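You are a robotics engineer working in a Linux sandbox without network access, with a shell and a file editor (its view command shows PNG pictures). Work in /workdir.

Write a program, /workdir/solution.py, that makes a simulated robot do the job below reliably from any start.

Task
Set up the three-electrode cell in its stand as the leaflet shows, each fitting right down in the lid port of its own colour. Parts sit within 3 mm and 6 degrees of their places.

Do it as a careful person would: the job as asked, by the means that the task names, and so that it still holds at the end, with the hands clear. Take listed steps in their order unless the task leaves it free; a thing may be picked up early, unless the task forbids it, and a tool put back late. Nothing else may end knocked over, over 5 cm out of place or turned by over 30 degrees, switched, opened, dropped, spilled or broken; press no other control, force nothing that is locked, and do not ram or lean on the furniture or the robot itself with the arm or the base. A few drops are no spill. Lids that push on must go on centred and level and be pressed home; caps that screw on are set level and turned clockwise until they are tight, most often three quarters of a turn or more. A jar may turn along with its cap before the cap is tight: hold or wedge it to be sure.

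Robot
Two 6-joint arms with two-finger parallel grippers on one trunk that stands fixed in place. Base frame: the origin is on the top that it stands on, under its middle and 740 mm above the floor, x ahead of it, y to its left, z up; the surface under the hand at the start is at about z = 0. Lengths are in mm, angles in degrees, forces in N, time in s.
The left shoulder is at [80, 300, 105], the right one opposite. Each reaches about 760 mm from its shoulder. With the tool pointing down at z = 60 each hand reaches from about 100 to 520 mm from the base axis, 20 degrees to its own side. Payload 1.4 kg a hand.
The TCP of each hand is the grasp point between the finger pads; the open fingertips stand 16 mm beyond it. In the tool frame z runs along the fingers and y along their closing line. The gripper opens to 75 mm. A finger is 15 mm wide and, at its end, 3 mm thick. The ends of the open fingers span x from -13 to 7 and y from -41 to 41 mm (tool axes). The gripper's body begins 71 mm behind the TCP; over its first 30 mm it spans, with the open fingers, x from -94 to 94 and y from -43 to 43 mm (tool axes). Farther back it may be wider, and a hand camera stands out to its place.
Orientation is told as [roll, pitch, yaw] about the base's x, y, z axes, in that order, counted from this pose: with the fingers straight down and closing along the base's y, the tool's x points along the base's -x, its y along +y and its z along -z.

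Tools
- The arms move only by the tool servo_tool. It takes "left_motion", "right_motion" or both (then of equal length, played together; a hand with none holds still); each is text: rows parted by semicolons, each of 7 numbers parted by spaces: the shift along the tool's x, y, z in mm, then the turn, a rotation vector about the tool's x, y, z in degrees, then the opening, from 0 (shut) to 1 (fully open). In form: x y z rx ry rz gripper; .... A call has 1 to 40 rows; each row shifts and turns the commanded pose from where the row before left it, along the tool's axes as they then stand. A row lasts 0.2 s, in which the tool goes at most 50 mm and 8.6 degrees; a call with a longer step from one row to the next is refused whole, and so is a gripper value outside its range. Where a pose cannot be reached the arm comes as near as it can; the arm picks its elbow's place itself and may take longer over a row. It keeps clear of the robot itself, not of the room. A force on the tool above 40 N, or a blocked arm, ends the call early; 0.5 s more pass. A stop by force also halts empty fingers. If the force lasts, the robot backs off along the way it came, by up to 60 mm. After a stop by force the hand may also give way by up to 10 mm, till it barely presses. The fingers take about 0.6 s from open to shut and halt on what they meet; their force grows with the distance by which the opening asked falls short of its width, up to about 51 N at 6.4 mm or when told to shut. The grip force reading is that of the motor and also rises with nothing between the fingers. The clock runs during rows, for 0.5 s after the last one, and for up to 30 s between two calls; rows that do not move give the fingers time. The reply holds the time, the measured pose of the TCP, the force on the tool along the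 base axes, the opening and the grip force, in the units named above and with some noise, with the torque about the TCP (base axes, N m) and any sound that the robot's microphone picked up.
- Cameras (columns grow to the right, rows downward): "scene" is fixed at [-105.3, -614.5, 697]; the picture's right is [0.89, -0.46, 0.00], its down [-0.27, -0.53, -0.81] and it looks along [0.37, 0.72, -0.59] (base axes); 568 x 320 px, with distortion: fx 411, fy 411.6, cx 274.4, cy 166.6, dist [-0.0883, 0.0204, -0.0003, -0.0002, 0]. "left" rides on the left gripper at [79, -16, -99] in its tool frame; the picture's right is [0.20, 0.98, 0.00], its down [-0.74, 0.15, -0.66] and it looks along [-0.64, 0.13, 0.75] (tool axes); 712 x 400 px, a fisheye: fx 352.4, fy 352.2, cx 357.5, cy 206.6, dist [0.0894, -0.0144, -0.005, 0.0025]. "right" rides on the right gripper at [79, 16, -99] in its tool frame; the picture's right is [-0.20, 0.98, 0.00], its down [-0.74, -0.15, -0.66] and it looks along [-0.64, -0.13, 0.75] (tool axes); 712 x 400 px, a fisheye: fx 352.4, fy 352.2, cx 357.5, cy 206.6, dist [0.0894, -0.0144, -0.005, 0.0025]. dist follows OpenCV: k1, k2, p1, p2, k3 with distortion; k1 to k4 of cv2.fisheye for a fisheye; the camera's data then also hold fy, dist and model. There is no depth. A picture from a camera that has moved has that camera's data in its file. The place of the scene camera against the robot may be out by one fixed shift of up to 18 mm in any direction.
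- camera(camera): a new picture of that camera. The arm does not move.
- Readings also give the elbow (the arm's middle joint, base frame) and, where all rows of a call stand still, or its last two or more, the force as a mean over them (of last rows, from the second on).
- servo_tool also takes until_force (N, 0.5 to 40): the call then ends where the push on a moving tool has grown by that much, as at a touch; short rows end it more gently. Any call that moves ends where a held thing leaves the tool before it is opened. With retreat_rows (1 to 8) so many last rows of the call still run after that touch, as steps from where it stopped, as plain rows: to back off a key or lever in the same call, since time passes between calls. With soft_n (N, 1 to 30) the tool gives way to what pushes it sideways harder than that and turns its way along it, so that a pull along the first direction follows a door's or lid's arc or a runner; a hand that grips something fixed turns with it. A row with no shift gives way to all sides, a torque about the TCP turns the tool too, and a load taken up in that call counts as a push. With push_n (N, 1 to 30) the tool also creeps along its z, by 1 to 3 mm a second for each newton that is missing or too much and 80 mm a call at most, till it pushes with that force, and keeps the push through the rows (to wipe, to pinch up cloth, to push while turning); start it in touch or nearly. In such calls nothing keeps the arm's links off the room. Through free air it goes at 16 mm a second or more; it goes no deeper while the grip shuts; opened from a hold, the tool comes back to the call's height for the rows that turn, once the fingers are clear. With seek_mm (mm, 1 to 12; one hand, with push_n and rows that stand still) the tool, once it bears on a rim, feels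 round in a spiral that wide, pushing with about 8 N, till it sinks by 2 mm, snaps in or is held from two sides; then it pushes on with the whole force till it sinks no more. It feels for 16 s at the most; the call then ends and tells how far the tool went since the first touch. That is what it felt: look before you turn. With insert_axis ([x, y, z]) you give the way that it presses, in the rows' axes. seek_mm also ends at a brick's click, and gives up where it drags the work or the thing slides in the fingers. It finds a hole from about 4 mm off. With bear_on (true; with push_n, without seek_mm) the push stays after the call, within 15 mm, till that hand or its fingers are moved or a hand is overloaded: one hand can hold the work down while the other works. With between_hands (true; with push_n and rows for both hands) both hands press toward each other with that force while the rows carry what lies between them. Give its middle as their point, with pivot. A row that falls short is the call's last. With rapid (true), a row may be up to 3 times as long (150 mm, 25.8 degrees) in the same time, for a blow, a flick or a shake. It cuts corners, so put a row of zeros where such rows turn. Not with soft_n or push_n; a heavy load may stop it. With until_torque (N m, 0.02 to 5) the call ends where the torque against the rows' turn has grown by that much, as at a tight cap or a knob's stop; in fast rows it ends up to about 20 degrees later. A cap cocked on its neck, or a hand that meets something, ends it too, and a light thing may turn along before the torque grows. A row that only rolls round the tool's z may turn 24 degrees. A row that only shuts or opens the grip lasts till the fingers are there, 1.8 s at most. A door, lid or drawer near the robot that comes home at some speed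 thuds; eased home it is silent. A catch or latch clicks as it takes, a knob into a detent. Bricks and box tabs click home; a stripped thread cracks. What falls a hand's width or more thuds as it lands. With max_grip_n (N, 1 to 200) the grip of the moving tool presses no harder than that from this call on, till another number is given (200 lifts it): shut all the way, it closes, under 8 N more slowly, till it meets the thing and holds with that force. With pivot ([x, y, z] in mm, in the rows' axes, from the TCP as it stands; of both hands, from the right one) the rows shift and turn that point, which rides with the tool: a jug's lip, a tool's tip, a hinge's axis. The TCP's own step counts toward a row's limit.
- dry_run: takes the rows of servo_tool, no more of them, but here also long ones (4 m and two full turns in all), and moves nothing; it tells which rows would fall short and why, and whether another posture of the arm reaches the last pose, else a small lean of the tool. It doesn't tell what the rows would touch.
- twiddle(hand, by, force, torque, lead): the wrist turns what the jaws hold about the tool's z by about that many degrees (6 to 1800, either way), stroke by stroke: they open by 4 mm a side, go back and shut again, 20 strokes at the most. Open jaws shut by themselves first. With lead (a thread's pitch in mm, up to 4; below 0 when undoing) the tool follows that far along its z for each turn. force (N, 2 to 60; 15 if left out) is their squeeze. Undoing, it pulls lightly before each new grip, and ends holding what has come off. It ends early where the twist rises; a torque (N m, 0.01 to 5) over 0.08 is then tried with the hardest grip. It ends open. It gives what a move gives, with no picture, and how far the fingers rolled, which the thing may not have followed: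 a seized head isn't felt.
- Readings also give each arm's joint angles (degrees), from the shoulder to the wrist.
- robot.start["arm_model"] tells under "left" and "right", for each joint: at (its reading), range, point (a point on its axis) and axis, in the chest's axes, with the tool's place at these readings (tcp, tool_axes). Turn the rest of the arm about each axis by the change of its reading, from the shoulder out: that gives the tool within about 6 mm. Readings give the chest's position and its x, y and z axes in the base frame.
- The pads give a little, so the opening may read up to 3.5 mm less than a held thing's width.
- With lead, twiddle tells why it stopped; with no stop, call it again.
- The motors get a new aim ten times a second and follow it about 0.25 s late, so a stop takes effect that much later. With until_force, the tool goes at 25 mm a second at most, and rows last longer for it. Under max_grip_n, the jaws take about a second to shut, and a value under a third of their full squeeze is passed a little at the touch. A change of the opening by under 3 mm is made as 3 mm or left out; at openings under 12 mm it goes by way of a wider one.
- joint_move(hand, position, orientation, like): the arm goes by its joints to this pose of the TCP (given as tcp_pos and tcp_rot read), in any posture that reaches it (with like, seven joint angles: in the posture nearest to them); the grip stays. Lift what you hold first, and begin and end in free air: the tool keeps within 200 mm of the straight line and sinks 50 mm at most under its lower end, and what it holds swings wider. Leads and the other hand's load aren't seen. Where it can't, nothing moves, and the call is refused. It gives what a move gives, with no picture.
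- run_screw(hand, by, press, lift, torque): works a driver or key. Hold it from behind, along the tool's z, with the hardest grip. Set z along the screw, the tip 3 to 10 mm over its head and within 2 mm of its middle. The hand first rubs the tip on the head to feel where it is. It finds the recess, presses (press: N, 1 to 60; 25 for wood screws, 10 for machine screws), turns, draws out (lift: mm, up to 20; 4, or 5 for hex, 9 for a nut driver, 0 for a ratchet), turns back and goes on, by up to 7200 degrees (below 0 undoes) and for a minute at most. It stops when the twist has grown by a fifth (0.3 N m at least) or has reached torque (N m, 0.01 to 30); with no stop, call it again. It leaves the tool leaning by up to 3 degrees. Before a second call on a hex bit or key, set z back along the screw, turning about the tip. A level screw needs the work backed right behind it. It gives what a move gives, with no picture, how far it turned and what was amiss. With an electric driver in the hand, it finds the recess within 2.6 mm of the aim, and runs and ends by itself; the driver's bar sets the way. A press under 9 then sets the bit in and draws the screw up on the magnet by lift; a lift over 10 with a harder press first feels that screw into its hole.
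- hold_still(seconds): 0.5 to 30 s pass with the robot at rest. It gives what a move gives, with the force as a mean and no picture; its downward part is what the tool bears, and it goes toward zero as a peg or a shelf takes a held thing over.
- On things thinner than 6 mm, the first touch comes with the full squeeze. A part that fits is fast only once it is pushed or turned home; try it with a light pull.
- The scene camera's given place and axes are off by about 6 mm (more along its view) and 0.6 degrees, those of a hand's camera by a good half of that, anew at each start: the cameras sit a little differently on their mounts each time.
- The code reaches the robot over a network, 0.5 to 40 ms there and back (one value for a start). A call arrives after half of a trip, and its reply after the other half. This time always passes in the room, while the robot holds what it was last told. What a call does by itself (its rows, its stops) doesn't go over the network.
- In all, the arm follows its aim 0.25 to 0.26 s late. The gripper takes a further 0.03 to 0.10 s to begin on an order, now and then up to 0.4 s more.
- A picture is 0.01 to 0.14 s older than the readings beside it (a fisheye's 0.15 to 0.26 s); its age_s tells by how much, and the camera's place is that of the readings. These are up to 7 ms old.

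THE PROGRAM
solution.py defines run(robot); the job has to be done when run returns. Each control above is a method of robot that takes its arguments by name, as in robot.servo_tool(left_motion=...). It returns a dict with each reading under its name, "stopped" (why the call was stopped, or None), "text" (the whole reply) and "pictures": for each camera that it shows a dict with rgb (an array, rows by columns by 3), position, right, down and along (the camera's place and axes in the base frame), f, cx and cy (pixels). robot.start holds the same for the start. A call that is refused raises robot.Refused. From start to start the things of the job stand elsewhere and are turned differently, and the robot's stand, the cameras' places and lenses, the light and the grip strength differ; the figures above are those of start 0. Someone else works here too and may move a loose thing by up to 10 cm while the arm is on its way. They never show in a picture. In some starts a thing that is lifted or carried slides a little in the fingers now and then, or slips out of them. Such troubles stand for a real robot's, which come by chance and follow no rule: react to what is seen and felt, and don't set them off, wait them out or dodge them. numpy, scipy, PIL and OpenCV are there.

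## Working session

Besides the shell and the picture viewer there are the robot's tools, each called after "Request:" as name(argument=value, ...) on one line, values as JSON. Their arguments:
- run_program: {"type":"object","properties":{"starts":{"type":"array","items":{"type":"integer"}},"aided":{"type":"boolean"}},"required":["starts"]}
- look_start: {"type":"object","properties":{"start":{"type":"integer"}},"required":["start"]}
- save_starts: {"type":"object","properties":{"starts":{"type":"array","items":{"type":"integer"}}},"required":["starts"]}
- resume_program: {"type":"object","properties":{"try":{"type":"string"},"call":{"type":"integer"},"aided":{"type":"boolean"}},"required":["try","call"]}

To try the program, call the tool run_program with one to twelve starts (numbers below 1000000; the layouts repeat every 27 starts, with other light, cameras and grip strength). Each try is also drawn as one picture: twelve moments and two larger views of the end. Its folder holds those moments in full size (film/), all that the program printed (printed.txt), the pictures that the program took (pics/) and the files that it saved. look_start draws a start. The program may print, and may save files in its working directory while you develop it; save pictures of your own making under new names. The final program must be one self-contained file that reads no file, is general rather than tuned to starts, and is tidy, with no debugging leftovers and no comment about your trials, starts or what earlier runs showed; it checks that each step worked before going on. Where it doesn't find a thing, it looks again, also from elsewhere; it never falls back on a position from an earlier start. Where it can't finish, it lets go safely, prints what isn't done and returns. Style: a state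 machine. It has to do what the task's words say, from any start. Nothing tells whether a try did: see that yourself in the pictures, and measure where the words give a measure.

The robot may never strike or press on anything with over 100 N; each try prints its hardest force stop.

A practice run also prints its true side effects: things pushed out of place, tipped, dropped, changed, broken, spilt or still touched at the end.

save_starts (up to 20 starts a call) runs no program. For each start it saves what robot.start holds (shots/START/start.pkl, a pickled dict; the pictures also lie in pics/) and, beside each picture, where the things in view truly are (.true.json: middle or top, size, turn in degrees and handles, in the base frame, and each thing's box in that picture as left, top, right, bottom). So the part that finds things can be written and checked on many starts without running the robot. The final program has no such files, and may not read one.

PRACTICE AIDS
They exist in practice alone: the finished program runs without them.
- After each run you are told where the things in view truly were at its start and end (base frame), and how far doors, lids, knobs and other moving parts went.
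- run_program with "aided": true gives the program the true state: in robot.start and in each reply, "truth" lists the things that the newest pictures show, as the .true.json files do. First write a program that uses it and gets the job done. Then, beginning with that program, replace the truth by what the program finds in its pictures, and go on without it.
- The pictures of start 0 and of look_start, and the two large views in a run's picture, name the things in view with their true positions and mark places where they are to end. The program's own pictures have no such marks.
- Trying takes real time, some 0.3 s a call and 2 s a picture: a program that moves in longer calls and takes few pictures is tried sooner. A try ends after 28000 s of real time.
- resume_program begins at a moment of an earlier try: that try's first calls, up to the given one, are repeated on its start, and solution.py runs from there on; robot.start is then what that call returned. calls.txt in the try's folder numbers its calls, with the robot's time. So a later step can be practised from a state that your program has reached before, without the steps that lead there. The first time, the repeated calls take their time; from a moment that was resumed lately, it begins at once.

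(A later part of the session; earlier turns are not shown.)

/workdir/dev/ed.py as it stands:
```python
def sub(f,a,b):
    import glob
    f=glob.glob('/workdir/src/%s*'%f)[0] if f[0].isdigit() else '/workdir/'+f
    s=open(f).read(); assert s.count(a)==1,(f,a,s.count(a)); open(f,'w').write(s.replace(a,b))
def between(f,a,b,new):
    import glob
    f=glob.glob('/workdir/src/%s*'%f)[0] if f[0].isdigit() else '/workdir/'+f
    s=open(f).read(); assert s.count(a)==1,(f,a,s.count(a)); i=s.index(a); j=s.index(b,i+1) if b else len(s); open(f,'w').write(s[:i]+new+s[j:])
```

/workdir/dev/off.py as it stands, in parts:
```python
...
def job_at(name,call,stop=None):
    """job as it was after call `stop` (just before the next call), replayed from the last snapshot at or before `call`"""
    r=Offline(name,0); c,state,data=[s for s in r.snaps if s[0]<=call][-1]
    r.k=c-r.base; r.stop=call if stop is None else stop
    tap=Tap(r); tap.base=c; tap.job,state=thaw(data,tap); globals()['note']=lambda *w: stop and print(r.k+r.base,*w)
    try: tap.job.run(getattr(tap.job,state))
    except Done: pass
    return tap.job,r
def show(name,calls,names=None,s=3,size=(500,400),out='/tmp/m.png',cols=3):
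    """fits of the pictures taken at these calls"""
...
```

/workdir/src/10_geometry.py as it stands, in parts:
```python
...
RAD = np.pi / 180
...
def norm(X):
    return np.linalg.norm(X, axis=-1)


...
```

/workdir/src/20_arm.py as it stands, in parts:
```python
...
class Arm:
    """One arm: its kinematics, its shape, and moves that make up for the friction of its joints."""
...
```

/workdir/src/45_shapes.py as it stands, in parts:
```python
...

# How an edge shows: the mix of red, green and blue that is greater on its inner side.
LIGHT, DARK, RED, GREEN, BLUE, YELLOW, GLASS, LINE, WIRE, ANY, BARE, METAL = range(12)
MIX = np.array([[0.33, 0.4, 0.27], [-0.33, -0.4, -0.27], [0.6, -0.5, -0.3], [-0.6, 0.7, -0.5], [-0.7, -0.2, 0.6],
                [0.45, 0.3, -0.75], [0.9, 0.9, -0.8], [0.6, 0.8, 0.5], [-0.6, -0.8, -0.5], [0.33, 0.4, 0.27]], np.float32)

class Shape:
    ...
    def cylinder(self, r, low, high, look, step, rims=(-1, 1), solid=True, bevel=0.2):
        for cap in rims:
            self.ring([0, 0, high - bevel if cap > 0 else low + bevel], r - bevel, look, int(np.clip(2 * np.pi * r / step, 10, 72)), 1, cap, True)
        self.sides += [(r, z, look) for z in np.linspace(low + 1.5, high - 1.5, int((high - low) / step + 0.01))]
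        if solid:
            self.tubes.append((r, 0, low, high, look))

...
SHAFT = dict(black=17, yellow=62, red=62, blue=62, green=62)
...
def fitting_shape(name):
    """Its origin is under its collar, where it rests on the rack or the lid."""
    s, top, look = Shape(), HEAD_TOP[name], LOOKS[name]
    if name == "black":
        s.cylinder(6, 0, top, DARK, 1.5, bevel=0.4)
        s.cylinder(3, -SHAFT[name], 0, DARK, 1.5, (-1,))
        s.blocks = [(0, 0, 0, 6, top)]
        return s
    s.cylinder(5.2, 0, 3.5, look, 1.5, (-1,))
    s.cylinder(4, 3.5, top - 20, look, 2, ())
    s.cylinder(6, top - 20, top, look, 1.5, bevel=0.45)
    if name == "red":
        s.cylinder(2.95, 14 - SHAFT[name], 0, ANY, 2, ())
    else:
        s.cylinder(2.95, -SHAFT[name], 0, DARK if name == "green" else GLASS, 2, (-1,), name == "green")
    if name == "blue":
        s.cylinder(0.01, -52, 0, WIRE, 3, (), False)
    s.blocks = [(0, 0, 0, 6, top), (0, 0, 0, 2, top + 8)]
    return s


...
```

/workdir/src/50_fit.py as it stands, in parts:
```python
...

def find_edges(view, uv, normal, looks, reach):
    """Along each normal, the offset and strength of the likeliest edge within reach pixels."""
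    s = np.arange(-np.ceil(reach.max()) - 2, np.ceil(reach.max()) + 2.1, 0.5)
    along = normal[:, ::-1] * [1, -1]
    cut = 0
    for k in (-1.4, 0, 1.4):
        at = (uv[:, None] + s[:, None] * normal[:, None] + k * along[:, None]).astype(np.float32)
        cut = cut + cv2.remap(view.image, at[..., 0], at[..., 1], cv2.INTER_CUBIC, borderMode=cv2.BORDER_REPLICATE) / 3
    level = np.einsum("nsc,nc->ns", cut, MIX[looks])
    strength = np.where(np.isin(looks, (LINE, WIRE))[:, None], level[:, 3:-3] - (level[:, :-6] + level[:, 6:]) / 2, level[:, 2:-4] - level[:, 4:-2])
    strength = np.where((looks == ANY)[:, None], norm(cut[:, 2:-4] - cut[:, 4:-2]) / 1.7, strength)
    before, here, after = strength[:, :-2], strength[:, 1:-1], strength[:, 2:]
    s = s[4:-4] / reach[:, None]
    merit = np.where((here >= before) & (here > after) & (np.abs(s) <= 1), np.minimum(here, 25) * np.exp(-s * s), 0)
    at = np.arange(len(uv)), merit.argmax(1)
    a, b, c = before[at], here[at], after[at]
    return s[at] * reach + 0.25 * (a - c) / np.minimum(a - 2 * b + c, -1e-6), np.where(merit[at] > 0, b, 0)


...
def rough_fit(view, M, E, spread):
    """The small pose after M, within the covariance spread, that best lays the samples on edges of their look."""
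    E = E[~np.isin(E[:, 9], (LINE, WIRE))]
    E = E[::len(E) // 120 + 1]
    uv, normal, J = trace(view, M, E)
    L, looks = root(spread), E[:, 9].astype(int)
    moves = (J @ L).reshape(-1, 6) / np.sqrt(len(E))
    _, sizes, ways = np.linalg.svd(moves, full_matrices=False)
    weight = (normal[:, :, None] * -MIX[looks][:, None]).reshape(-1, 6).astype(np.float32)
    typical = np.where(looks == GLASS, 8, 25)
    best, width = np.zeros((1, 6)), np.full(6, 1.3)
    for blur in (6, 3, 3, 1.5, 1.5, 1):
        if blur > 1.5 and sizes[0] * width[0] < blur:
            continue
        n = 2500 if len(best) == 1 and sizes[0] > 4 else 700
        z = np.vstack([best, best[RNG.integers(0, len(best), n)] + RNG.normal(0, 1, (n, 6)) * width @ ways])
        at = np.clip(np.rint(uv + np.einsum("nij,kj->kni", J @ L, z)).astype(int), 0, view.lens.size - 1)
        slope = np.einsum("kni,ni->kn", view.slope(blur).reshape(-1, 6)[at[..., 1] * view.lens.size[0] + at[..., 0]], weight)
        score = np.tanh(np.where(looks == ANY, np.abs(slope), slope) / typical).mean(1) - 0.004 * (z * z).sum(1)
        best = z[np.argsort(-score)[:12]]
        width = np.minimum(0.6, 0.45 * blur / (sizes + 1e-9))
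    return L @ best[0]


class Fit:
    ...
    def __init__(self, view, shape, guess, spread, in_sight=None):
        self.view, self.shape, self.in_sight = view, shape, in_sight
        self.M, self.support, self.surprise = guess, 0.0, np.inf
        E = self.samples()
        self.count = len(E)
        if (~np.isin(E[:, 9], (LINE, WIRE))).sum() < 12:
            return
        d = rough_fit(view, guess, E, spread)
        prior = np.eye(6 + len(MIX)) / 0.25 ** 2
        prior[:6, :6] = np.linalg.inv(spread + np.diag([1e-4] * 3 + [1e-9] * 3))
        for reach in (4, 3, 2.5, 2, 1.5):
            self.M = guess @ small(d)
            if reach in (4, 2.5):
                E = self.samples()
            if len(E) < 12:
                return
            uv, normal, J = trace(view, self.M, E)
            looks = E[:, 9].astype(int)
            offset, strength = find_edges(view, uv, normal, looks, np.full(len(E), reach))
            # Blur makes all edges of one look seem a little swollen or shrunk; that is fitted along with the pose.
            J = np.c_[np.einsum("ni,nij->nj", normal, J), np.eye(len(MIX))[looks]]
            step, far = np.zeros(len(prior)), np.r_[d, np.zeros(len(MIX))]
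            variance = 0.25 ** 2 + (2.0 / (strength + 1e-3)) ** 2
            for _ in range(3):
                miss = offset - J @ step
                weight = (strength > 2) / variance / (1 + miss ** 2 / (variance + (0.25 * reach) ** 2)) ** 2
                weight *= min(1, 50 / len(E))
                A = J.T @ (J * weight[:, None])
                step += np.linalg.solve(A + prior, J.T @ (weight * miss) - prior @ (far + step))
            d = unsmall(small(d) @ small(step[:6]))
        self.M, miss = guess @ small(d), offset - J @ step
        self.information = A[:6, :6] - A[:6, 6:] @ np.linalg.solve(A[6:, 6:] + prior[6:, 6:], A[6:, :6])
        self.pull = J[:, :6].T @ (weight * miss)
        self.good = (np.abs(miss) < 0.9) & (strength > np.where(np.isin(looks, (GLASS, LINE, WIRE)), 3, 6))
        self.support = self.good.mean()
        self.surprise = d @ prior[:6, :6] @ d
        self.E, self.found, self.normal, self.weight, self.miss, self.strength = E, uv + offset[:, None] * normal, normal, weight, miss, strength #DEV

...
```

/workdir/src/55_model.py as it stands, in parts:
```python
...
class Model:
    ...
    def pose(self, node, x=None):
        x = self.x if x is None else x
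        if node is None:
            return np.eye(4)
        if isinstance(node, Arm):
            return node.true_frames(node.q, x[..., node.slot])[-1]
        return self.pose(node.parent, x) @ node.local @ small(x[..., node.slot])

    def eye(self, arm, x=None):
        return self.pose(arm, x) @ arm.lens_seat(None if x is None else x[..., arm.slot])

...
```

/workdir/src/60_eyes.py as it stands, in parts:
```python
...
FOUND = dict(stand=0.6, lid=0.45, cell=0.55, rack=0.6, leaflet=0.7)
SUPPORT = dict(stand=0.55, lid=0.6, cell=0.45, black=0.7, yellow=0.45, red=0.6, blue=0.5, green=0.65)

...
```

```bash
cd /workdir; cat runs/015*/notes.txt | cut -c1-110
```

```text
107 -- choose black
107 left tilt 28 rise 88
107 -- approach yellow
108       truth [134.0, -171.0, 66.0] -93.0 0
109       truth [134.0, -171.0, 66.0] -93.0 0
110    look l blu+ yel+ rac+
111       truth [134.0, -171.0, 66.0] -93.0 0
112    look l blu+ yel+ rac+
112 -- grasp yellow
113       truth [134.0, -171.0, 66.0] -93.0 0
113 grip miss [ 1.  -1.1 -1.1]
114       truth [134.0, -171.0, 66.0] -93.0 0
115       truth [134.0, -171.0, 66.0] -93.0 0
115 grip miss [3.1 0.2 5.1]
116       truth [134.0, -171.0, 66.0] -93.0 0
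117       truth [134.0, -171.0, 66.0] -93.0 0
117 grip miss [1.7 0.1 2.3]
118       truth [134.0, -171.0, 66.0] -93.0 0
119       truth [134.0, -171.0, 66.0] -93.0 0
119 grip miss [0.6 0.  1.1]
120       truth [133.0, -171.0, 66.0] -93.0 1
120 width 11.3 32.1
120 -- lift yellow
121       truth [134.0, -171.0, 137.0] -93.0 1
121 force [ 0.2  1.2 -1.6] [ 0.1 -0.1 70.3]
122       truth [134.0, -171.0, 155.0] -93.0 1
123    look l blu+ rac+ yel-
123 -- carry yellow
124       truth [302.0, 151.0, 168.0] -38.0 0
125    look l lid+ yel+
126       truth [302.0, 151.0, 168.0] -38.0 0
127    look r sta+ lid+ cel+ bla+ yel+
127 -- align yellow
128       truth [302.0, 152.0, 151.0] -38.0 0
129    look r sta+ lid+ cel+ bla+ yel+
130    look l lid+ yel+
130 offset [-4.60e-01 -3.00e-02  6.79e+01] [0.14 0.13 0.13] lean 0.0
131       truth [302.0, 147.0, 164.0] -39.0 1
132       truth [302.0, 151.0, 150.0] -38.0 0
132    stroke [ 0.28 -0.3  67.61] lean 0.2
133    look r sta+ lid+ cel+ bla+ yel+
133 offset [ 0.1   0.37 67.96] [0.35 0.26 0.17] lean 0.3
133 -- insert yellow
134       truth [302.0, 151.0, 165.0] -38.0 1
135       truth [301.0, 152.0, 137.0] -38.0 0
135 entered [-5.000e-02  4.400e-01  5.427e+01] [-0.3  1.2 -0.6]
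136    look r sta+ lid+ cel+ bla+ yel+
136 seen [-2.000e-02  1.560e+00  5.428e+01] lean 1.2
137       truth [302.0, 152.0, 111.0] -37.0 2
137 down 30 [ 0.21  0.04 28.67] [ 0.  -0.1 -0.7]
138       truth [301.0, 152.0, 91.0] -38.0 1
138 down 8 [ 0.23 -0.39  9.07] [ 1.2 -0.8  0.8]
139    TRUTH moved 139 cell lid [292.0, 167.0, 85.0] [294.0, 166.0, 85.0] 1
139    TRUTH moved 139 port stopper [282.0, 182.0, 94.0] [284.0, 181.0, 94.0] 1
139       truth [303.0, 151.0, 83.0] -38.0 1
139 down -2.5 [-1.26  2.36  0.68] [-0.4  0.6  0.7]
139 -- release yellow
140       truth [303.0, 151.0, 83.0] -38.0 1
141       truth [303.0, 151.0, 83.0] -38.0 0
142       truth [303.0, 151.0, 83.0] -38.0 0
142 -- check yellow
143    look l lid+ bla- yel+
144    look r sta+ lid+ cel+ bla+ yel+
144 sits [True, True] [-0.29  0.9   0.84] [0.38 0.36 0.13] lean 0.4
144 -- choose yellow
144 left tilt 20 rise 88
144 -- approach red
145       truth [141.0, -11.0, 73.0] -93.0 0
146       truth [141.0, -11.0, 73.0] -93.0 0
147    look l gre+ red+ blu+ rac+
147 -- grasp red
148       truth [141.0, -11.0, 73.0] -93.0 0
148 grip miss [ 0.5  0.4 -1.6]
149       truth [141.0, -11.0, 73.0] -93.0 0
149 width 11.3 37.4
149 -- lift red
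150       truth [141.0, -10.0, 144.0] -92.0 0
150 force [-0.4  1.2 -2.5] [ 0.1  1.5 71. ]
151       truth [140.0, -11.0, 162.0] -93.0 0
152    look l gre+ blu+ rac+ red+
152 -- carry red
153       truth [309.0, 175.0, 198.0] -33.0 0
154    look l yel+ red+
155       truth [309.0, 175.0, 198.0] -33.0 0
156    look r sta+ lid+ gre+ rac+ bla+ yel+ red+
156 -- align red
157       truth [310.0, 175.0, 158.0] -32.0 1
158    look r sta+ lid+ gre+ rac+ bla+ yel+ red+
159    look l lid+ yel+ red+
159 offset [-0.44  0.32 68.36] [0.2  0.12 0.2 ] lean 0.3
160       truth [308.0, 170.0, 173.0] -33.0 1
161       truth [311.0, 175.0, 156.0] -32.0 1
161    stroke [-0.22  0.21 66.67] lean 0.2
162    look r sta+ lid+ gre+ rac+ bla+ yel+ red+
162 offset [2.000e-02 3.100e-01 6.657e+01] [0.38 0.13 0.23] lean 0.2
162 -- insert red
163       truth [308.0, 171.0, 173.0] -33.0 1
164       truth [310.0, 176.0, 142.0] -32.0 1
164 entered [ 0.25 -0.07 52.39] [ 0.2 -0.6 -0.9]
165    look r sta+ lid+ gre+ rac+ bla+ yel+ red+
165 seen [ 0.47  0.17 52.4 ] lean 0.5
166       truth [309.0, 176.0, 119.0] -32.0 1
166 down 30 [ 0.62 -0.42 29.08] [-1.7  1.1 -2.4]
167       truth [309.0, 176.0, 99.0] -31.0 1
167 down 8 [ 0.5  -0.66 10.1 ] [ 0.  -0.5  0.6]
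168       truth [309.0, 176.0, 90.0] -31.0 1
168 down -2.5 [ 0.76 -0.36  0.8 ] [-2.4  0.8  1. ]
168 -- release red
169       truth [309.0, 176.0, 90.0] -31.0 1
170       truth [309.0, 176.0, 90.0] -31.0 0
171       truth [309.0, 176.0, 90.0] -31.0 0
171 -- check red
172    look l lid+ bla+ yel+ red+
173    look r sta+ lid+ gre+ rac+ cel+ bla+ yel+ red+
173 sits [True, True] [-1.74  1.48  1.4 ] [0.38 0.26 0.22] lean 1.7
173 -- choose red
173 left tilt 28 rise 88
173 -- approach blue
174       truth [136.0, -131.0, 80.0] -93.0 0
175       truth [136.0, -131.0, 80.0] -93.0 0
176    look l blu+ rac+
176 -- grasp blue
177       truth [136.0, -131.0, 80.0] -93.0 0
177 grip miss [-6.  -1.5 -5.9]
178       truth [136.0, -131.0, 80.0] -93.0 0
179       truth [136.0, -131.0, 80.0] -93.0 0
179 grip miss [-0.3  0.7 -2.3]
180       truth [136.0, -131.0, 80.0] -93.0 0
181       truth [136.0, -131.0, 80.0] -93.0 0
181 grip miss [-0.5 -0.4 -2.2]
182       truth [136.0, -131.0, 80.0] -93.0 0
183       truth [136.0, -131.0, 80.0] -93.0 0
183 grip miss [-1.1  0.2 -0.9]
184       truth [135.0, -131.0, 80.0] -92.0 1
184 width 11.4 33.0
184 -- lift blue
185       truth [135.0, -130.0, 151.0] -93.0 1
185 force [-1.7  7.  -5.4] [-0.7  1.4 70.8]
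186       truth [135.0, -132.0, 169.0] -93.0 1
187    look l blu+
187 -- carry blue
188       truth [279.0, 158.0, 205.0] -44.0 0
189    look l yel+ red+ blu+
190       truth [280.0, 158.0, 205.0] -44.0 0
191    look r sta+ lid+ cel+ bla+ yel+ red+ blu-
191 -- align blue
192       truth [282.0, 156.0, 165.0] -45.0 0
193    look r sta+ lid+ cel+ bla+ yel+ red+ blu+
193 offset [-2.68  2.12 68.27] [0.36 0.39 0.16] lean 0.4
194       truth [282.0, 156.0, 165.0] -45.0 0
195    look r sta+ lid+ cel+ bla+ yel+ red+ blu-
195 offset [-2.66  2.27 68.42] [0.51 0.57 0.34] lean 0.4
196       truth [282.0, 155.0, 165.0] -44.0 1
197    look r sta+ lid+ cel+ bla+ yel+ red+ blu+
198       truth [277.0, 149.0, 177.0] -46.0 1
199       truth [278.0, 156.0, 165.0] -45.0 1
199    stroke [-0.52 -0.2  68.42] lean 0.7
200       truth [277.0, 150.0, 179.0] -46.0 1
201       truth [278.0, 156.0, 163.0] -45.0 1
201    stroke [ 0.69 -1.05 66.69] lean 0.3
202       truth [279.0, 155.0, 179.0] -45.0 1
203       truth [279.0, 155.0, 163.0] -45.0 1
203    stroke [-0.13  0.23 66.79] lean 0.4
204    look r sta+ lid+ cel+ bla+ yel+ red+ blu+
204 offset [ 0.17  0.34 66.87] [0.48 0.45 0.21] lean 0.3
204 -- insert blue
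205       truth [276.0, 151.0, 179.0] -46.0 1
206       truth [280.0, 157.0, 150.0] -45.0 1
206 entered [-1.4  -0.9  54.12] [ 0.9 -0.5  0.3]
207    look r sta+ lid+ cel+ bla+ yel+ red+ blu-
207 seen [-1.3  -0.96 54.25] lean 0.3
208       truth [279.0, 157.0, 126.0] -44.0 1
208 down 30 [-0.06 -0.4  30.19] [ 0.3 -0.6  0.9]
209       truth [279.0, 156.0, 105.0] -44.0 1
209 down 8 [-0.14 -0.26  8.91] [ 0.3 -0.2  0.4]
210       truth [279.0, 156.0, 97.0] -44.0 1
210 down -2.5 [-0.46  0.    1.05] [-0.5 -0.6  2.3]
210 -- release blue
211       truth [279.0, 156.0, 97.0] -44.0 1
212       truth [279.0, 156.0, 97.0] -44.0 0
213       truth [279.0, 156.0, 97.0] -44.0 0
213 -- check blue
214    look l lid+ bla- yel+ red+ blu+
215    look r sta+ lid+ cel+ bla+ yel+ red+ blu+
215 sits [True, True] [-2.6  -0.5   1.19] [0.59 0.57 0.13] lean 2.7
215 -- choose blue
215 left tilt 44 rise 88
215 -- approach green
216       truth [138.0, -51.0, 87.0] -93.0 0
217       truth [138.0, -51.0, 87.0] -93.0 0
218    look l gre+ rac+
218 -- grasp green
219       truth [138.0, -51.0, 87.0] -93.0 0
219 grip miss [2.6 0.3 1.8]
220       truth [138.0, -51.0, 87.0] -93.0 0
221       truth [138.0, -51.0, 87.0] -93.0 0
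221 grip miss [-0.3  0.2  0. ]
222       truth [138.0, -51.0, 87.0] -93.0 0
222 width 10.9 36.1
222 -- lift green
223       truth [139.0, -51.0, 156.0] -93.0 0
223 force [ 0.5 -0.6 -0.1] [ 0.1 -0.2 69.5]
224       truth [138.0, -50.0, 175.0] -93.0 0
225    look l gre+
225 -- carry green
226       truth [295.0, 166.0, 256.0] -29.0 1
227    look l gre+
228       truth [295.0, 166.0, 256.0] -30.0 1
229    look r sta+ lid+ yel+ red+ blu+ gre+
229 -- align green
230       truth [295.0, 165.0, 170.0] -30.0 1
231    look r sta+ lid+ yel+ red+ blu+ gre+
231 offset [-0.18  1.62 67.03] [0.39 0.41 0.39] lean 0.2
232       truth [295.0, 165.0, 170.0] -30.0 1
233    look r sta+ lid+ cel+ yel+ red+ blu+ gre+
233 offset [-0.62  1.   66.12] [0.41 0.4  0.13] lean 0.2
234       truth [295.0, 166.0, 170.0] -30.0 1
235    look r sta+ lid+ cel+ bla+ yel+ red+ blu+ gre+
236       truth [295.0, 166.0, 187.0] -30.0 1
237       truth [294.0, 167.0, 170.0] -30.0 1
237    stroke [ 0.31 -0.15 66.06] lean 0.1
238    look r sta+ lid+ cel+ bla+ yel+ red+ blu+ gre+
238 offset [ 1.1   0.36 66.37] [0.37 0.33 0.14] lean 0.2
239       truth [293.0, 163.0, 187.0] -31.0 1
240       truth [295.0, 170.0, 171.0] -30.0 1
240    stroke [-1.5  -0.86 67.83] lean 0.1
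241       truth [291.0, 163.0, 187.0] -31.0 1
242       truth [295.0, 167.0, 170.0] -30.0 1
242    stroke [ 0.31  1.08 66.69] lean 0.3
243       truth [292.0, 164.0, 187.0] -31.0 1
244       truth [294.0, 167.0, 170.0] -31.0 1
244    stroke [ 1.14  0.83 66.58] lean 0.2
245       truth [292.0, 163.0, 188.0] -32.0 1
246       truth [295.0, 170.0, 170.0] -30.0 1
246    stroke [-1.22 -1.69 66.64] lean 0.1
247       truth [290.0, 162.0, 186.0] -32.0 1
248       truth [295.0, 168.0, 170.0] -31.0 1
248    stroke [-0.82  0.94 66.62] lean 0.4
249    look r sta+ lid+ cel+ bla+ yel+ red+ blu+ gre+
249 offset [-0.42  0.94 66.63] [0.41 0.37 0.14] lean 0.3
250       truth [295.0, 168.0, 188.0] -31.0 1
251       truth [295.0, 168.0, 168.0] -31.0 1
251    stroke [-0.   -0.17 64.23] lean 0.1
252    look r sta+ lid+ cel+ bla+ yel+ red+ blu+ gre+
252 offset [-5.00e-02 -2.70e-01  6.43e+01] [0.39 0.35 0.14] lean 0.2
252 -- insert green
253       truth [295.0, 168.0, 189.0] -31.0 1
254       truth [295.0, 167.0, 158.0] -30.0 1
254 entered [-1.07  1.01 54.12] [-0.8  0.1 -1.4]
255    look r sta+ lid+ cel+ bla+ yel+ red+ blu+ gre+
255 seen [ 0.53  0.17 53.99] lean 0.8
256       truth [293.0, 168.0, 132.0] -30.0 1
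256 down 30 [ 1.38 -0.86 28.86] [ 0.3 -1.9  0.4]
257       truth [294.0, 168.0, 111.0] -30.0 1
257 down 8 [ 0.51 -1.35  7.68] [-0.8 -0.8 -0.3]
258       truth [294.0, 167.0, 104.0] -30.0 1
258 down -2.5 [-1.26  1.36  0.55] [-0.1 -0.8  1.2]
258 -- release green
259       truth [294.0, 167.0, 104.0] -30.0 1
260       truth [294.0, 167.0, 104.0] -30.0 0
261       truth [294.0, 167.0, 104.0] -30.0 0
261 -- check green
262    look l gre+
263    look r sta+ lid+ cel+ bla+ yel+ red+ blu+ gre+
263 sits [True, True] [-0.72  0.36  0.86] [0.54 0.48 0.15] lean 0.7
263 -- choose green
263 -- finish green
264       truth [294.0, 167.0, 104.0] -30.0 0
265       truth [294.0, 167.0, 104.0] -30.0 0
265 todo [] calls 158 pics 45 real 524 cpu 53 {'ser': 404, 'cam': 68}
```

```bash
cd /workdir/dev; cat > t2.py <<'EOF'
from off import *
import sys
old=Arm.learn
def learn(self,miss,way,travel):
    r=self.robot.robot
    if travel<12: print(r.k+r.base,'trv %4.1f'%travel,'way',''.join('-0+'[int(w)+1] for w in way),'miss',' '.join('%5.2f'%v for v in miss/RAD),'| sag',' '.join('%5.2f'%v for v in self.sag/RAD),'| drag',' '.join('%4.2f'%v for v in self.drag/RAD),'| q',' '.join('%6.2f'%v for v in self.q/RAD))
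    old(self,miss,way,travel)
Arm.learn=learn
job_at(sys.argv[1],int(sys.argv[2]),int(sys.argv[3]))
EOF
python3 t2.py 015 229 258 | cut -c1-200; python3 t2.py 015 191 211 | cut -c1-200
```

```text
-- align green
230       truth [295.0, 165.0, 170.0] -30.0 1
offset [-0.18  1.62 67.03] [0.39 0.41 0.39] lean 0.2
232       truth [295.0, 165.0, 170.0] -30.0 1
offset [-0.62  1.   66.12] [0.41 0.4  0.13] lean 0.2
234       truth [295.0, 166.0, 170.0] -30.0 1
236       truth [295.0, 166.0, 187.0] -30.0 1
236 trv  5.1 way 0+-+00 miss  0.08 -0.35  0.03 -0.05  0.05 -0.01 | sag  0.17 -0.20  0.16 -0.06  0.14 -0.01 | drag 0.53 0.76 0.90 0.86 0.55 0.61 | q -38.02 -25.40 100.91  61.31 -15.75 -17.90
237       truth [294.0, 167.0, 170.0] -30.0 1
237 trv  5.4 way +-+-00 miss  0.20  0.02  0.02 -0.08  0.10  0.05 | sag  0.17 -0.42  0.17 -0.10  0.14 -0.01 | drag 0.53 0.68 0.90 0.85 0.55 0.61 | q -38.14 -27.52 106.34  57.69 -15.80 -17.96
   stroke [ 0.31 -0.15 66.06] lean 0.1
offset [ 1.11  0.36 66.37] [0.37 0.33 0.14] lean 0.2
239       truth [293.0, 163.0, 187.0] -31.0 1
239 trv  5.2 way -+-+00 miss -0.32 -0.03 -0.27  0.33 -0.12 -0.10 | sag  0.30 -0.41  0.18 -0.15  0.14 -0.01 | drag 0.57 0.68 0.90 0.86 0.55 0.61 | q -38.57 -25.87 101.41  60.82 -15.68 -17.87
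240       truth [295.0, 170.0, 171.0] -30.0 1
240 trv  5.1 way +-+--- miss -0.25 -0.03  0.40 -0.29  0.13  0.01 | sag  0.10 -0.43  0.01  0.06  0.14 -0.01 | drag 0.62 0.67 0.94 0.91 0.55 0.61 | q -37.64 -27.63 106.15  57.80 -15.93 -17.97
   stroke [-1.49 -0.86 67.82] lean 0.1
241       truth [291.0, 163.0, 187.0] -31.0 1
241 trv  5.0 way -+-+00 miss  0.27 -0.37  0.26 -0.35 -0.11 -0.09 | sag -0.06 -0.45  0.27 -0.12  0.24 -0.00 | drag 0.59 0.68 0.99 0.95 0.54 0.61 | q -39.28 -25.55 100.90  61.49 -15.81 -17.88
242       truth [295.0, 167.0, 170.0] -30.0 1
242 trv  5.7 way +-+--- miss  0.05  0.08  0.02  0.12 -0.07  0.05 | sag  0.11 -0.68  0.44 -0.34  0.24 -0.00 | drag 0.55 0.63 0.95 0.90 0.54 0.61 | q -38.06 -27.75 106.55  57.38 -15.85 -18.02
   stroke [ 0.32  1.08 66.69] lean 0.3
243       truth [292.0, 164.0, 187.0] -31.0 1
243 trv  5.4 way -+-+00 miss -0.16 -0.12 -0.03 -0.06 -0.05 -0.08 | sag  0.14 -0.63  0.45 -0.26  0.18  0.03 | drag 0.55 0.62 0.96 0.89 0.55 0.61 | q -38.75 -25.77 101.17  61.22 -15.81 -17.94
244       truth [294.0, 167.0, 170.0] -31.0 1
244 trv  5.4 way +-+-0- miss  0.27 -0.07  0.17 -0.09 -0.02  0.02 | sag  0.04 -0.71  0.43 -0.30  0.18  0.03 | drag 0.57 0.60 0.96 0.88 0.55 0.61 | q -38.19 -27.58 106.37  57.61 -15.84 -18.03
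   stroke [ 1.15  0.83 66.57] lean 0.2
245       truth [292.0, 163.0, 188.0] -32.0 1
245 trv  5.2 way -+-+00 miss -0.15  0.08 -0.13  0.18 -0.07 -0.14 | sag  0.22 -0.75  0.54 -0.36  0.18  0.04 | drag 0.61 0.61 0.98 0.89 0.55 0.61 | q -38.74 -25.97 101.26  60.99 -15.77 -17.89
246       truth [295.0, 170.0, 170.0] -30.0 1
246 trv  5.3 way +-+--- miss -0.18  0.09  0.11 -0.25  0.20  0.03 | sag  0.12 -0.70  0.46 -0.24  0.18  0.04 | drag 0.63 0.62 1.00 0.91 0.55 0.61 | q -37.71 -27.73 106.42  57.77 -16.04 -18.07
   stroke [-1.22 -1.69 66.64] lean 0.1
247       truth [290.0, 162.0, 186.0] -32.0 1
247 trv  5.3 way -+-+00 miss  0.30  0.10 -0.30  0.12 -0.28 -0.14 | sag -0.00 -0.64  0.53 -0.40  0.33  0.06 | drag 0.60 0.61 1.01 0.94 0.54 0.61 | q -39.39 -26.00 101.45  61.04 -15.76 -17.92
248       truth [295.0, 168.0, 170.0] -31.0 1
248 trv  5.1 way +-+--- miss -0.15  0.29 -0.22  0.37 -0.07 -0.05 | sag  0.20 -0.58  0.34 -0.32  0.33  0.06 | drag 0.57 0.63 1.04 0.96 0.54 0.61 | q -37.94 -27.94 106.79  57.16 -15.97 -18.02
   stroke [-0.81  0.94 66.62] lean 0.4
offset [-0.46  0.9  66.63] [0.41 0.37 0.14] lean 0.3
250       truth [295.0, 168.0, 188.0] -31.0 1
250 trv  5.5 way 0+-+00 miss -0.05 -0.23  0.28 -0.06 -0.17 -0.08 | sag  0.10 -0.39  0.20 -0.08  0.28  0.03 | drag 0.55 0.59 1.02 0.91 0.54 0.61 | q -37.89 -25.82 101.03  61.07 -15.80 -17.93
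251       truth [295.0, 168.0, 168.0] -31.0 1
251 trv  5.7 way 0-+--- miss -0.02  0.14 -0.48  0.31 -0.05 -0.06 | sag  0.10 -0.55  0.39 -0.12  0.28  0.03 | drag 0.55 0.56 0.98 0.90 0.54 0.61 | q -37.92 -27.94 107.20  57.06 -15.92 -17.96
   stroke [-0.04 -0.2  64.22] lean 0.1
offset [-0.08 -0.31 64.32] [0.38 0.35 0.14] lean 0.2
-- insert green
253       truth [295.0, 168.0, 189.0] -31.0 1
253 trv  5.8 way 0+-+00 miss  0.02  0.03  0.12 -0.09  0.05  0.02 | sag  0.10 -0.46  0.06  0.08  0.24 -0.01 | drag 0.55 0.55 0.93 0.87 0.54 0.61 | q -37.94 -26.20 101.33  60.99 -15.97 -17.98
254       truth [295.0, 167.0, 158.0] -30.0 1
254 trv  9.3 way 0-+-00 miss -0.02 -0.26  0.35 -0.03  0.09  0.07 | sag  0.10 -0.44  0.14  0.02  0.24 -0.01 | drag 0.55 0.55 0.92 0.86 0.54 0.61 | q -37.90 -28.78 110.23  54.68 -16.01 -18.03
entered [-1.1   0.97 54.13] [-0.8  0.1 -1.4]
seen [ 0.49  0.15 53.99] lean 0.8
256       truth [293.0, 168.0, 132.0] -30.0 1
256 trv  7.4 way --+--- miss  0.08  0.20 -0.27 -0.06 -0.09  0.09 | sag  0.10 -0.65  0.43  0.00  0.24 -0.01 | drag 0.55 0.57 0.94 0.86 0.54 0.61 | q -38.93 -31.61 117.87  49.60 -17.26 -18.98
down 30 [ 1.35 -0.88 28.85] [ 0.3 -1.9  0.4]
257       truth [294.0, 168.0, 111.0] -30.0 1
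257 trv  5.5 way 0-+--0 miss -0.12 -0.18  0.21 -0.38 -0.11  0.02 | sag  0.16 -0.49  0.21 -0.05  0.16  0.06 | drag 0.54 0.56 0.93 0.86 0.55 0.61 | q -38.83 -32.55 123.13  45.52 -17.32 -19.00
down 8 [ 0.48 -1.37  7.67] [-0.8 -0.8 -0.3]
258       truth [294.0, 167.0, 104.0] -30.0 1
258 trv  2.9 way --+--0 miss -0.13  0.67 -0.04  0.21  0.03 -0.04 | sag  0.16 -0.62  0.36 -0.32  0.09  0.06 | drag 0.54 0.57 0.94 0.87 0.55 0.61 | q -38.87 -33.90 126.03  42.80 -17.48 -18.97
down -2.5 [-1.29  1.34  0.54] [-0.1 -0.8  1.2]
-- release green
-- align blue
192       truth [282.0, 156.0, 165.0] -45.0 0
offset [-2.68  2.12 68.27] [0.36 0.39 0.16] lean 0.4
194       truth [282.0, 156.0, 165.0] -45.0 0
offset [-2.66  2.27 68.42] [0.51 0.57 0.34] lean 0.4
196       truth [282.0, 155.0, 165.0] -44.0 1
198       truth [277.0, 149.0, 177.0] -46.0 1
198 trv  4.8 way -+-+00 miss  0.34 -0.91  0.09  0.13  0.08  0.09 | sag -0.30 -0.00  0.12 -0.24 -0.18 -0.12 | drag 0.53 1.22 0.92 0.75 0.51 0.64 | q -34.40 -14.67  92.86  73.01   0.92  -3.07
199       truth [278.0, 156.0, 165.0] -45.0 1
199 trv  5.7 way +-+-++ miss  0.09  0.60 -0.02  0.02  0.18 -0.08 | sag -0.07 -0.57  0.18 -0.16 -0.18 -0.12 | drag 0.52 1.05 0.90 0.77 0.51 0.64 | q -33.15 -17.82  98.59  69.15   0.82  -2.90
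   stroke [-0.51 -0.2  68.42] lean 0.7
mismatch 200 servo_tool camera
```

```bash
cd /workdir/dev; python3 -c "
from off import *
j=show('015',[123,143,191,195,207,214,229,238,263],size=(520,480))
" | grep -v -e truth -e '^--'
```

```text
force [ 0.2  1.2 -1.6] [ 0.1 -0.1 70.3]
123 l blu 0.92 n25 sh0.14 su0 | yel 0.29 n94 sh0.74 su5 | yel 0.26 n94 sh0.72 su8
143 l lid 0.99 n127 sh0.60 su8 | bla 0.67 n33 sh0.51 su1 | bla 0.61 n33 sh0.52 su1 | yel 0.73 n50 sh0.48 su1
191 r sta 0.79 n96 sh0.43 su1 | lid 0.94 n159 sh0.70 su9 | cel 0.64 n123 sh0.42 su1 | bla 1.00 n33 sh0.45 su1 | yel 0.77 n66 sh0.50 su1 | red 0.90 n43 sh0.32 su6 | blu 0.49 n122 sh0.61 su6 | blu 0.38 n122 sh0.49 su3
offset [-2.68  2.12 68.27] [0.36 0.39 0.16] lean 0.4
195 r sta 0.93 n120 sh0.54 su1 | lid 0.75 n169 sh0.73 su3 | cel 0.66 n124 sh0.41 su1 | bla 0.94 n33 sh0.45 su1 | yel 0.75 n65 sh0.49 su1 | red 0.86 n79 sh0.62 su3 | blu 0.48 n171 sh0.85 su8 | blu 0.32 n171 sh0.87 su3
entered [-1.4  -0.9  54.12] [ 0.9 -0.5  0.3]
207 r sta 0.76 n97 sh0.43 su2 | lid 0.95 n158 sh0.68 su3 | cel 0.67 n123 sh0.41 su2 | bla 0.97 n32 sh0.44 su0 | yel 0.74 n66 sh0.50 su1 | red 0.84 n58 sh0.45 su1 | blu 0.22 n132 sh0.69 su12 | blu 0.19 n132 sh0.69 su6
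214 l sta 0.00 n6 sh0.03 suinf | lid 1.00 n107 sh0.50 su7 | bla 0.68 n35 sh0.52 su1 | bla 0.65 n35 sh0.56 su1 | yel 0.70 n26 sh0.21 su0 | red 0.80 n75 sh0.62 su3 | blu 0.85 n78 sh0.49 su5
229 r sta 0.85 n158 sh0.67 su1 | lid 0.99 n125 sh0.55 su10 | cel 0.35 n113 sh0.38 su0 | cel 0.23 n113 sh0.41 su6 | bla 0.83 n12 sh0.18 su0 | yel 0.72 n58 sh0.48 su2 | red 0.95 n57 sh0.47 su2 | blu 0.78 n90 sh0.49 su9 | gre 1.00 n45 sh0.27 su20
offset [-0.18  1.62 67.03] [0.39 0.41 0.39] lean 0.2
offset [-0.62  1.   66.12] [0.41 0.4  0.13] lean 0.2
   stroke [ 0.31 -0.15 66.06] lean 0.1
238 r sta 0.90 n84 sh0.37 su0 | lid 0.90 n129 sh0.60 su2 | cel 0.65 n125 sh0.42 su1 | bla 0.96 n24 sh0.34 su0 | yel 0.80 n66 sh0.50 su0 | red 0.90 n51 sh0.45 su0 | blu 0.88 n93 sh0.48 su0 | gre 0.94 n162 sh0.90 su7
263 r sta 0.90 n80 sh0.35 su0 | lid 0.90 n113 sh0.49 su5 | cel 0.68 n122 sh0.41 su1 | bla 0.96 n23 sh0.32 su0 | yel 0.79 n66 sh0.50 su1 | red 0.88 n48 sh0.45 su1 | blu 0.87 n93 sh0.48 su0 | gre 0.90 n100 sh0.60 su4
```

View /tmp/m.png

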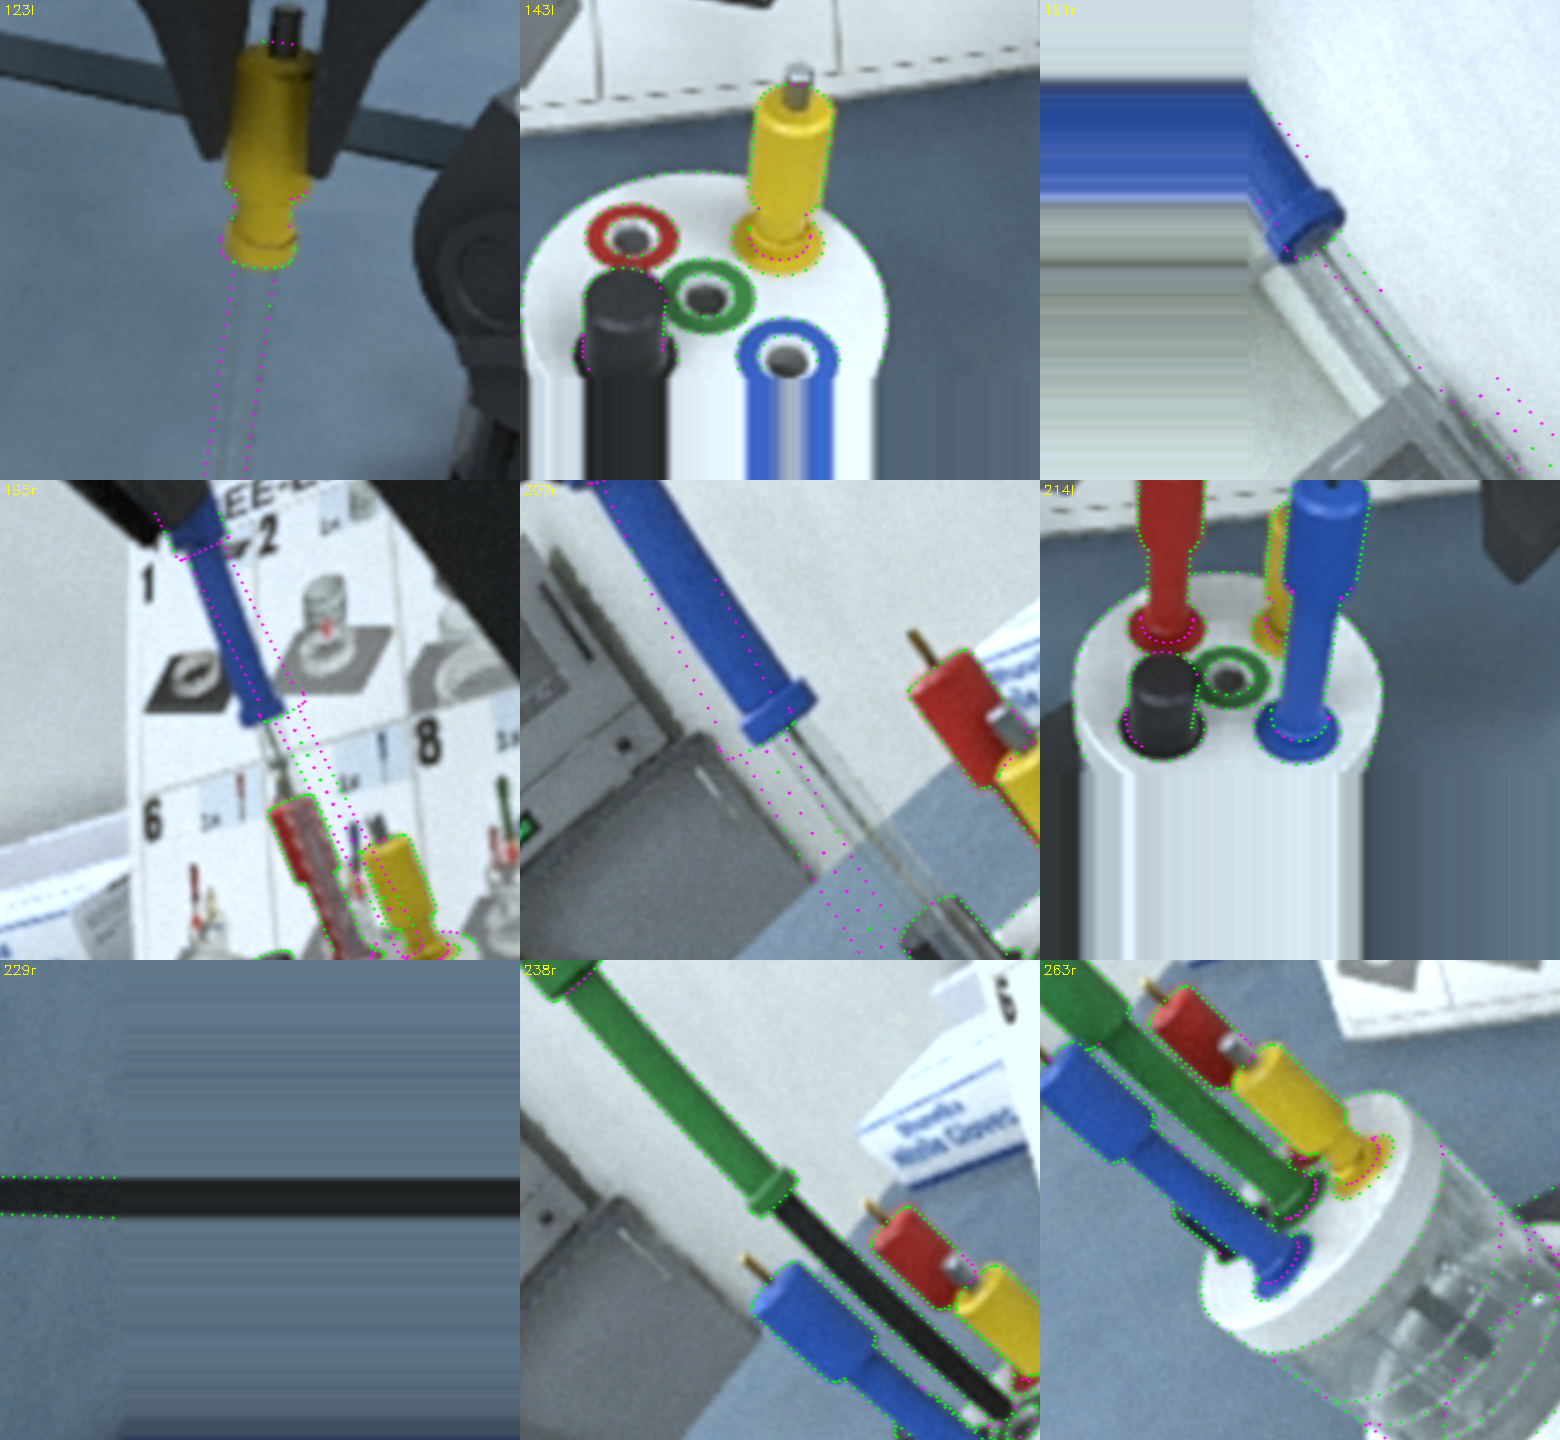

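```bash
cd /workdir/dev; python3 - <<'EOF'
from ed import *
sub('45','''# How an edge shows: the mix of red, green and blue that is greater on its inner side.
LIGHT, DARK, RED, GREEN, BLUE, YELLOW, GLASS, LINE, WIRE, ANY, BARE, METAL = range(12)''','''# How an edge shows: the mix of red, green and blue that is greater on its inner side. LINE is a thin light line, and
# ROD a shaft of any colour that has like edges on both sides. BARE and METAL are looks of areas only.
LIGHT, DARK, RED, GREEN, BLUE, YELLOW, GLASS, LINE, ROD, BARE, METAL = range(11)''')
sub('45','''[0.6, 0.8, 0.5], [-0.6, -0.8, -0.5], [0.33, 0.4, 0.27]], np.float32)''','''[0.6, 0.8, 0.5], [0, 0, 0]], np.float32)
ROD_RADIUS = 2.95''')
between('45','''    if name == "red":
        s.cylinder(2.95''','''    s.blocks = [(0, 0, 0, 6, top), (0''','''    if name == "green":
        s.cylinder(ROD_RADIUS, -SHAFT[name], 0, DARK, 2, (-1,))
    else:
        s.cylinder(ROD_RADIUS, (16 if name == "red" else 2) - SHAFT[name], -2, ROD, 3, (), False)
''')
between('50','def find_edges','    before, here, after','''def find_edges(view, uv, normal, looks, reach, gauge):
    """Along each normal, the offset and strength of the likeliest edge within reach pixels; rods are gauge wide."""
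    def section(middle):
        at = middle[:, None, None] + s[:, None, None] * normal[:, None, None] + np.linspace(-1, 1, 5)[:, None] * along[:, None, None]
        at = at.reshape(len(uv), -1, 2).astype(np.float32)
        return cv2.remap(view.image, at, None, cv2.INTER_CUBIC, borderMode=cv2.BORDER_REPLICATE).reshape(len(uv), -1, 5, 3).mean(2)

    s = np.arange(-np.ceil(reach.max()) - 2, np.ceil(reach.max()) + 2.1, 0.5)
    along = normal[:, ::-1] * [1, -1] * np.where(looks == ROD, 4, 1.2)[:, None]
    cut = section(uv)
    level = np.einsum("nsc,nc->ns", cut, MIX[looks])
    strength = np.where((looks == LINE)[:, None], level[:, 3:-3] - (level[:, :-6] + level[:, 6:]) / 2, level[:, 2:-4] - level[:, 4:-2])
    if ROD in looks:
        other = section(uv - gauge[:, None] * normal)
        one, two = cut[:, 2:-4] - cut[:, 4:-2], other[:, 4:-2] - other[:, 2:-4]
        alike = (one * two).sum(-1) / (np.maximum(norm(one), norm(two)) + 1e-6)
        strength = np.where((looks == ROD)[:, None], np.sqrt(np.maximum(alike, 0) * (norm(one) + norm(two))), strength)
''')
sub('50','    E = E[~np.isin(E[:, 9], (LINE, WIRE))]\n','    E = E[E[:, 9] < LINE]\n')
sub('50','np.tanh(np.where(looks == ANY, np.abs(slope), slope) / typical)','np.tanh(slope / typical)')
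sub('50','''        self.count = len(E)
        if (~np.isin(E[:, 9], (LINE, WIRE))).sum() < 12:''','''        self.count = (E[:, 9] < LINE).sum()
        if self.count < 12:''')
sub('50','''            if len(E) < 12:
                return''','''            if (E[:, 9] < LINE).sum() < 8:
                return''')
sub('50','''            offset, strength = find_edges(view, uv, normal, looks, np.full(len(E), reach))
            # Blur makes all edges of one look seem a little swollen or shrunk; that is fitted along with the pose.
            J = np.c_[np.einsum("ni,nij->nj", normal, J), np.eye(len(MIX))[looks]]
''','''            J = np.einsum("ni,nij->nj", normal, J)
            gauge = 2 * ROD_RADIUS * (J[:, :3] * E[:, 6:9]).sum(1)
            offset, strength = find_edges(view, uv, normal, looks, np.where(looks == ROD, 1.5, 1) * reach, gauge)
            # Blur makes all edges of one look seem a little swollen or shrunk; that is fitted along with the pose.
            J = np.c_[J, np.eye(len(MIX))[looks]]
''')
sub('50','''np.where(np.isin(looks, (GLASS, LINE, WIRE)), 3, 6))
        self.support = self.good.mean()''','''np.where(looks < GLASS, 6, 3))
        self.support = self.good[looks != ROD].mean()''')
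sub('60','black=0.7, yellow=0.45, red=0.6, blue=0.5, green=0.65)','black=0.58, yellow=0.55, red=0.6, blue=0.6, green=0.62)')
EOF
python3 -c "
from off import *
j=show('015',[123,125,129,130,158,191,193,195,207],size=(520,480),s=2)
" | grep -v -e truth -e '^--'
```

```text
force [ 0.2  1.2 -1.6] [ 0.1 -0.1 70.3]
123 l blu 0.92 n25 sh0.20 su0 | yel 0.94 n29 sh0.68 su3
125 l lid 1.00 n61 sh0.29 su1 | yel 0.87 n29 sh0.68 su3
129 r sta 0.81 n138 sh0.59 su1 | lid 0.98 n202 sh0.90 su1 | cel 0.56 n59 sh0.42 su0 | bla 0.88 n32 sh0.46 su0 | yel 0.82 n38 sh0.73 su4
130 l lid 1.00 n112 sh0.51 su4 | bla 0.69 n13 sh0.20 su1 | yel 0.81 n31 sh0.68 su2
158 r sta 0.73 n153 sh0.66 su1 | lid 0.97 n180 sh0.80 su6 | gre 1.00 n53 sh0.32 su2 | blu 0.00 n10 sh0.08 suinf | cel 0.38 n47 sh0.38 su0 | cel 0.21 n47 sh0.47 su23 | bla 0.79 n33 sh0.50 su0 | yel 0.76 n59 sh0.61 su1 | red 0.88 n48 sh0.71 su1 | blu 0.00 n10 sh0.08 suinf
191 r sta 0.77 n96 sh0.43 su1 | lid 0.94 n159 sh0.70 su9 | cel 0.65 n57 sh0.42 su2 | bla 0.97 n33 sh0.45 su0 | yel 0.79 n66 sh0.63 su1 | red 0.88 n43 sh0.38 su4 | blu 0.92 n22 sh0.47 su5
193 r sta 0.78 n95 sh0.42 su2 | lid 0.92 n159 sh0.69 su5 | cel 0.65 n57 sh0.42 su3 | bla 0.76 n33 sh0.47 su0 | yel 0.79 n66 sh0.63 su0 | red 0.95 n42 sh0.39 su0 | blu 0.95 n41 sh0.63 su7
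offset [-1.63  2.91 67.66] [0.43 0.49 0.14] lean 0.2
195 r sta 0.93 n120 sh0.54 su1 | lid 0.73 n168 sh0.73 su4 | cel 0.68 n52 sh0.41 su1 | bla 0.94 n33 sh0.45 su1 | yel 0.80 n65 sh0.63 su1 | red 0.87 n79 sh0.74 su3 | blu 0.79 n71 sh0.80 su2
entered [-1.4  -0.9  54.12] [ 0.9 -0.5  0.3]
207 r sta 0.75 n97 sh0.43 su1 | lid 0.95 n158 sh0.69 su4 | cel 0.66 n57 sh0.42 su2 | bla 0.91 n32 sh0.44 su0 | yel 0.73 n66 sh0.63 su1 | red 0.81 n58 sh0.53 su2 | blu 0.89 n44 sh0.60 su1
```

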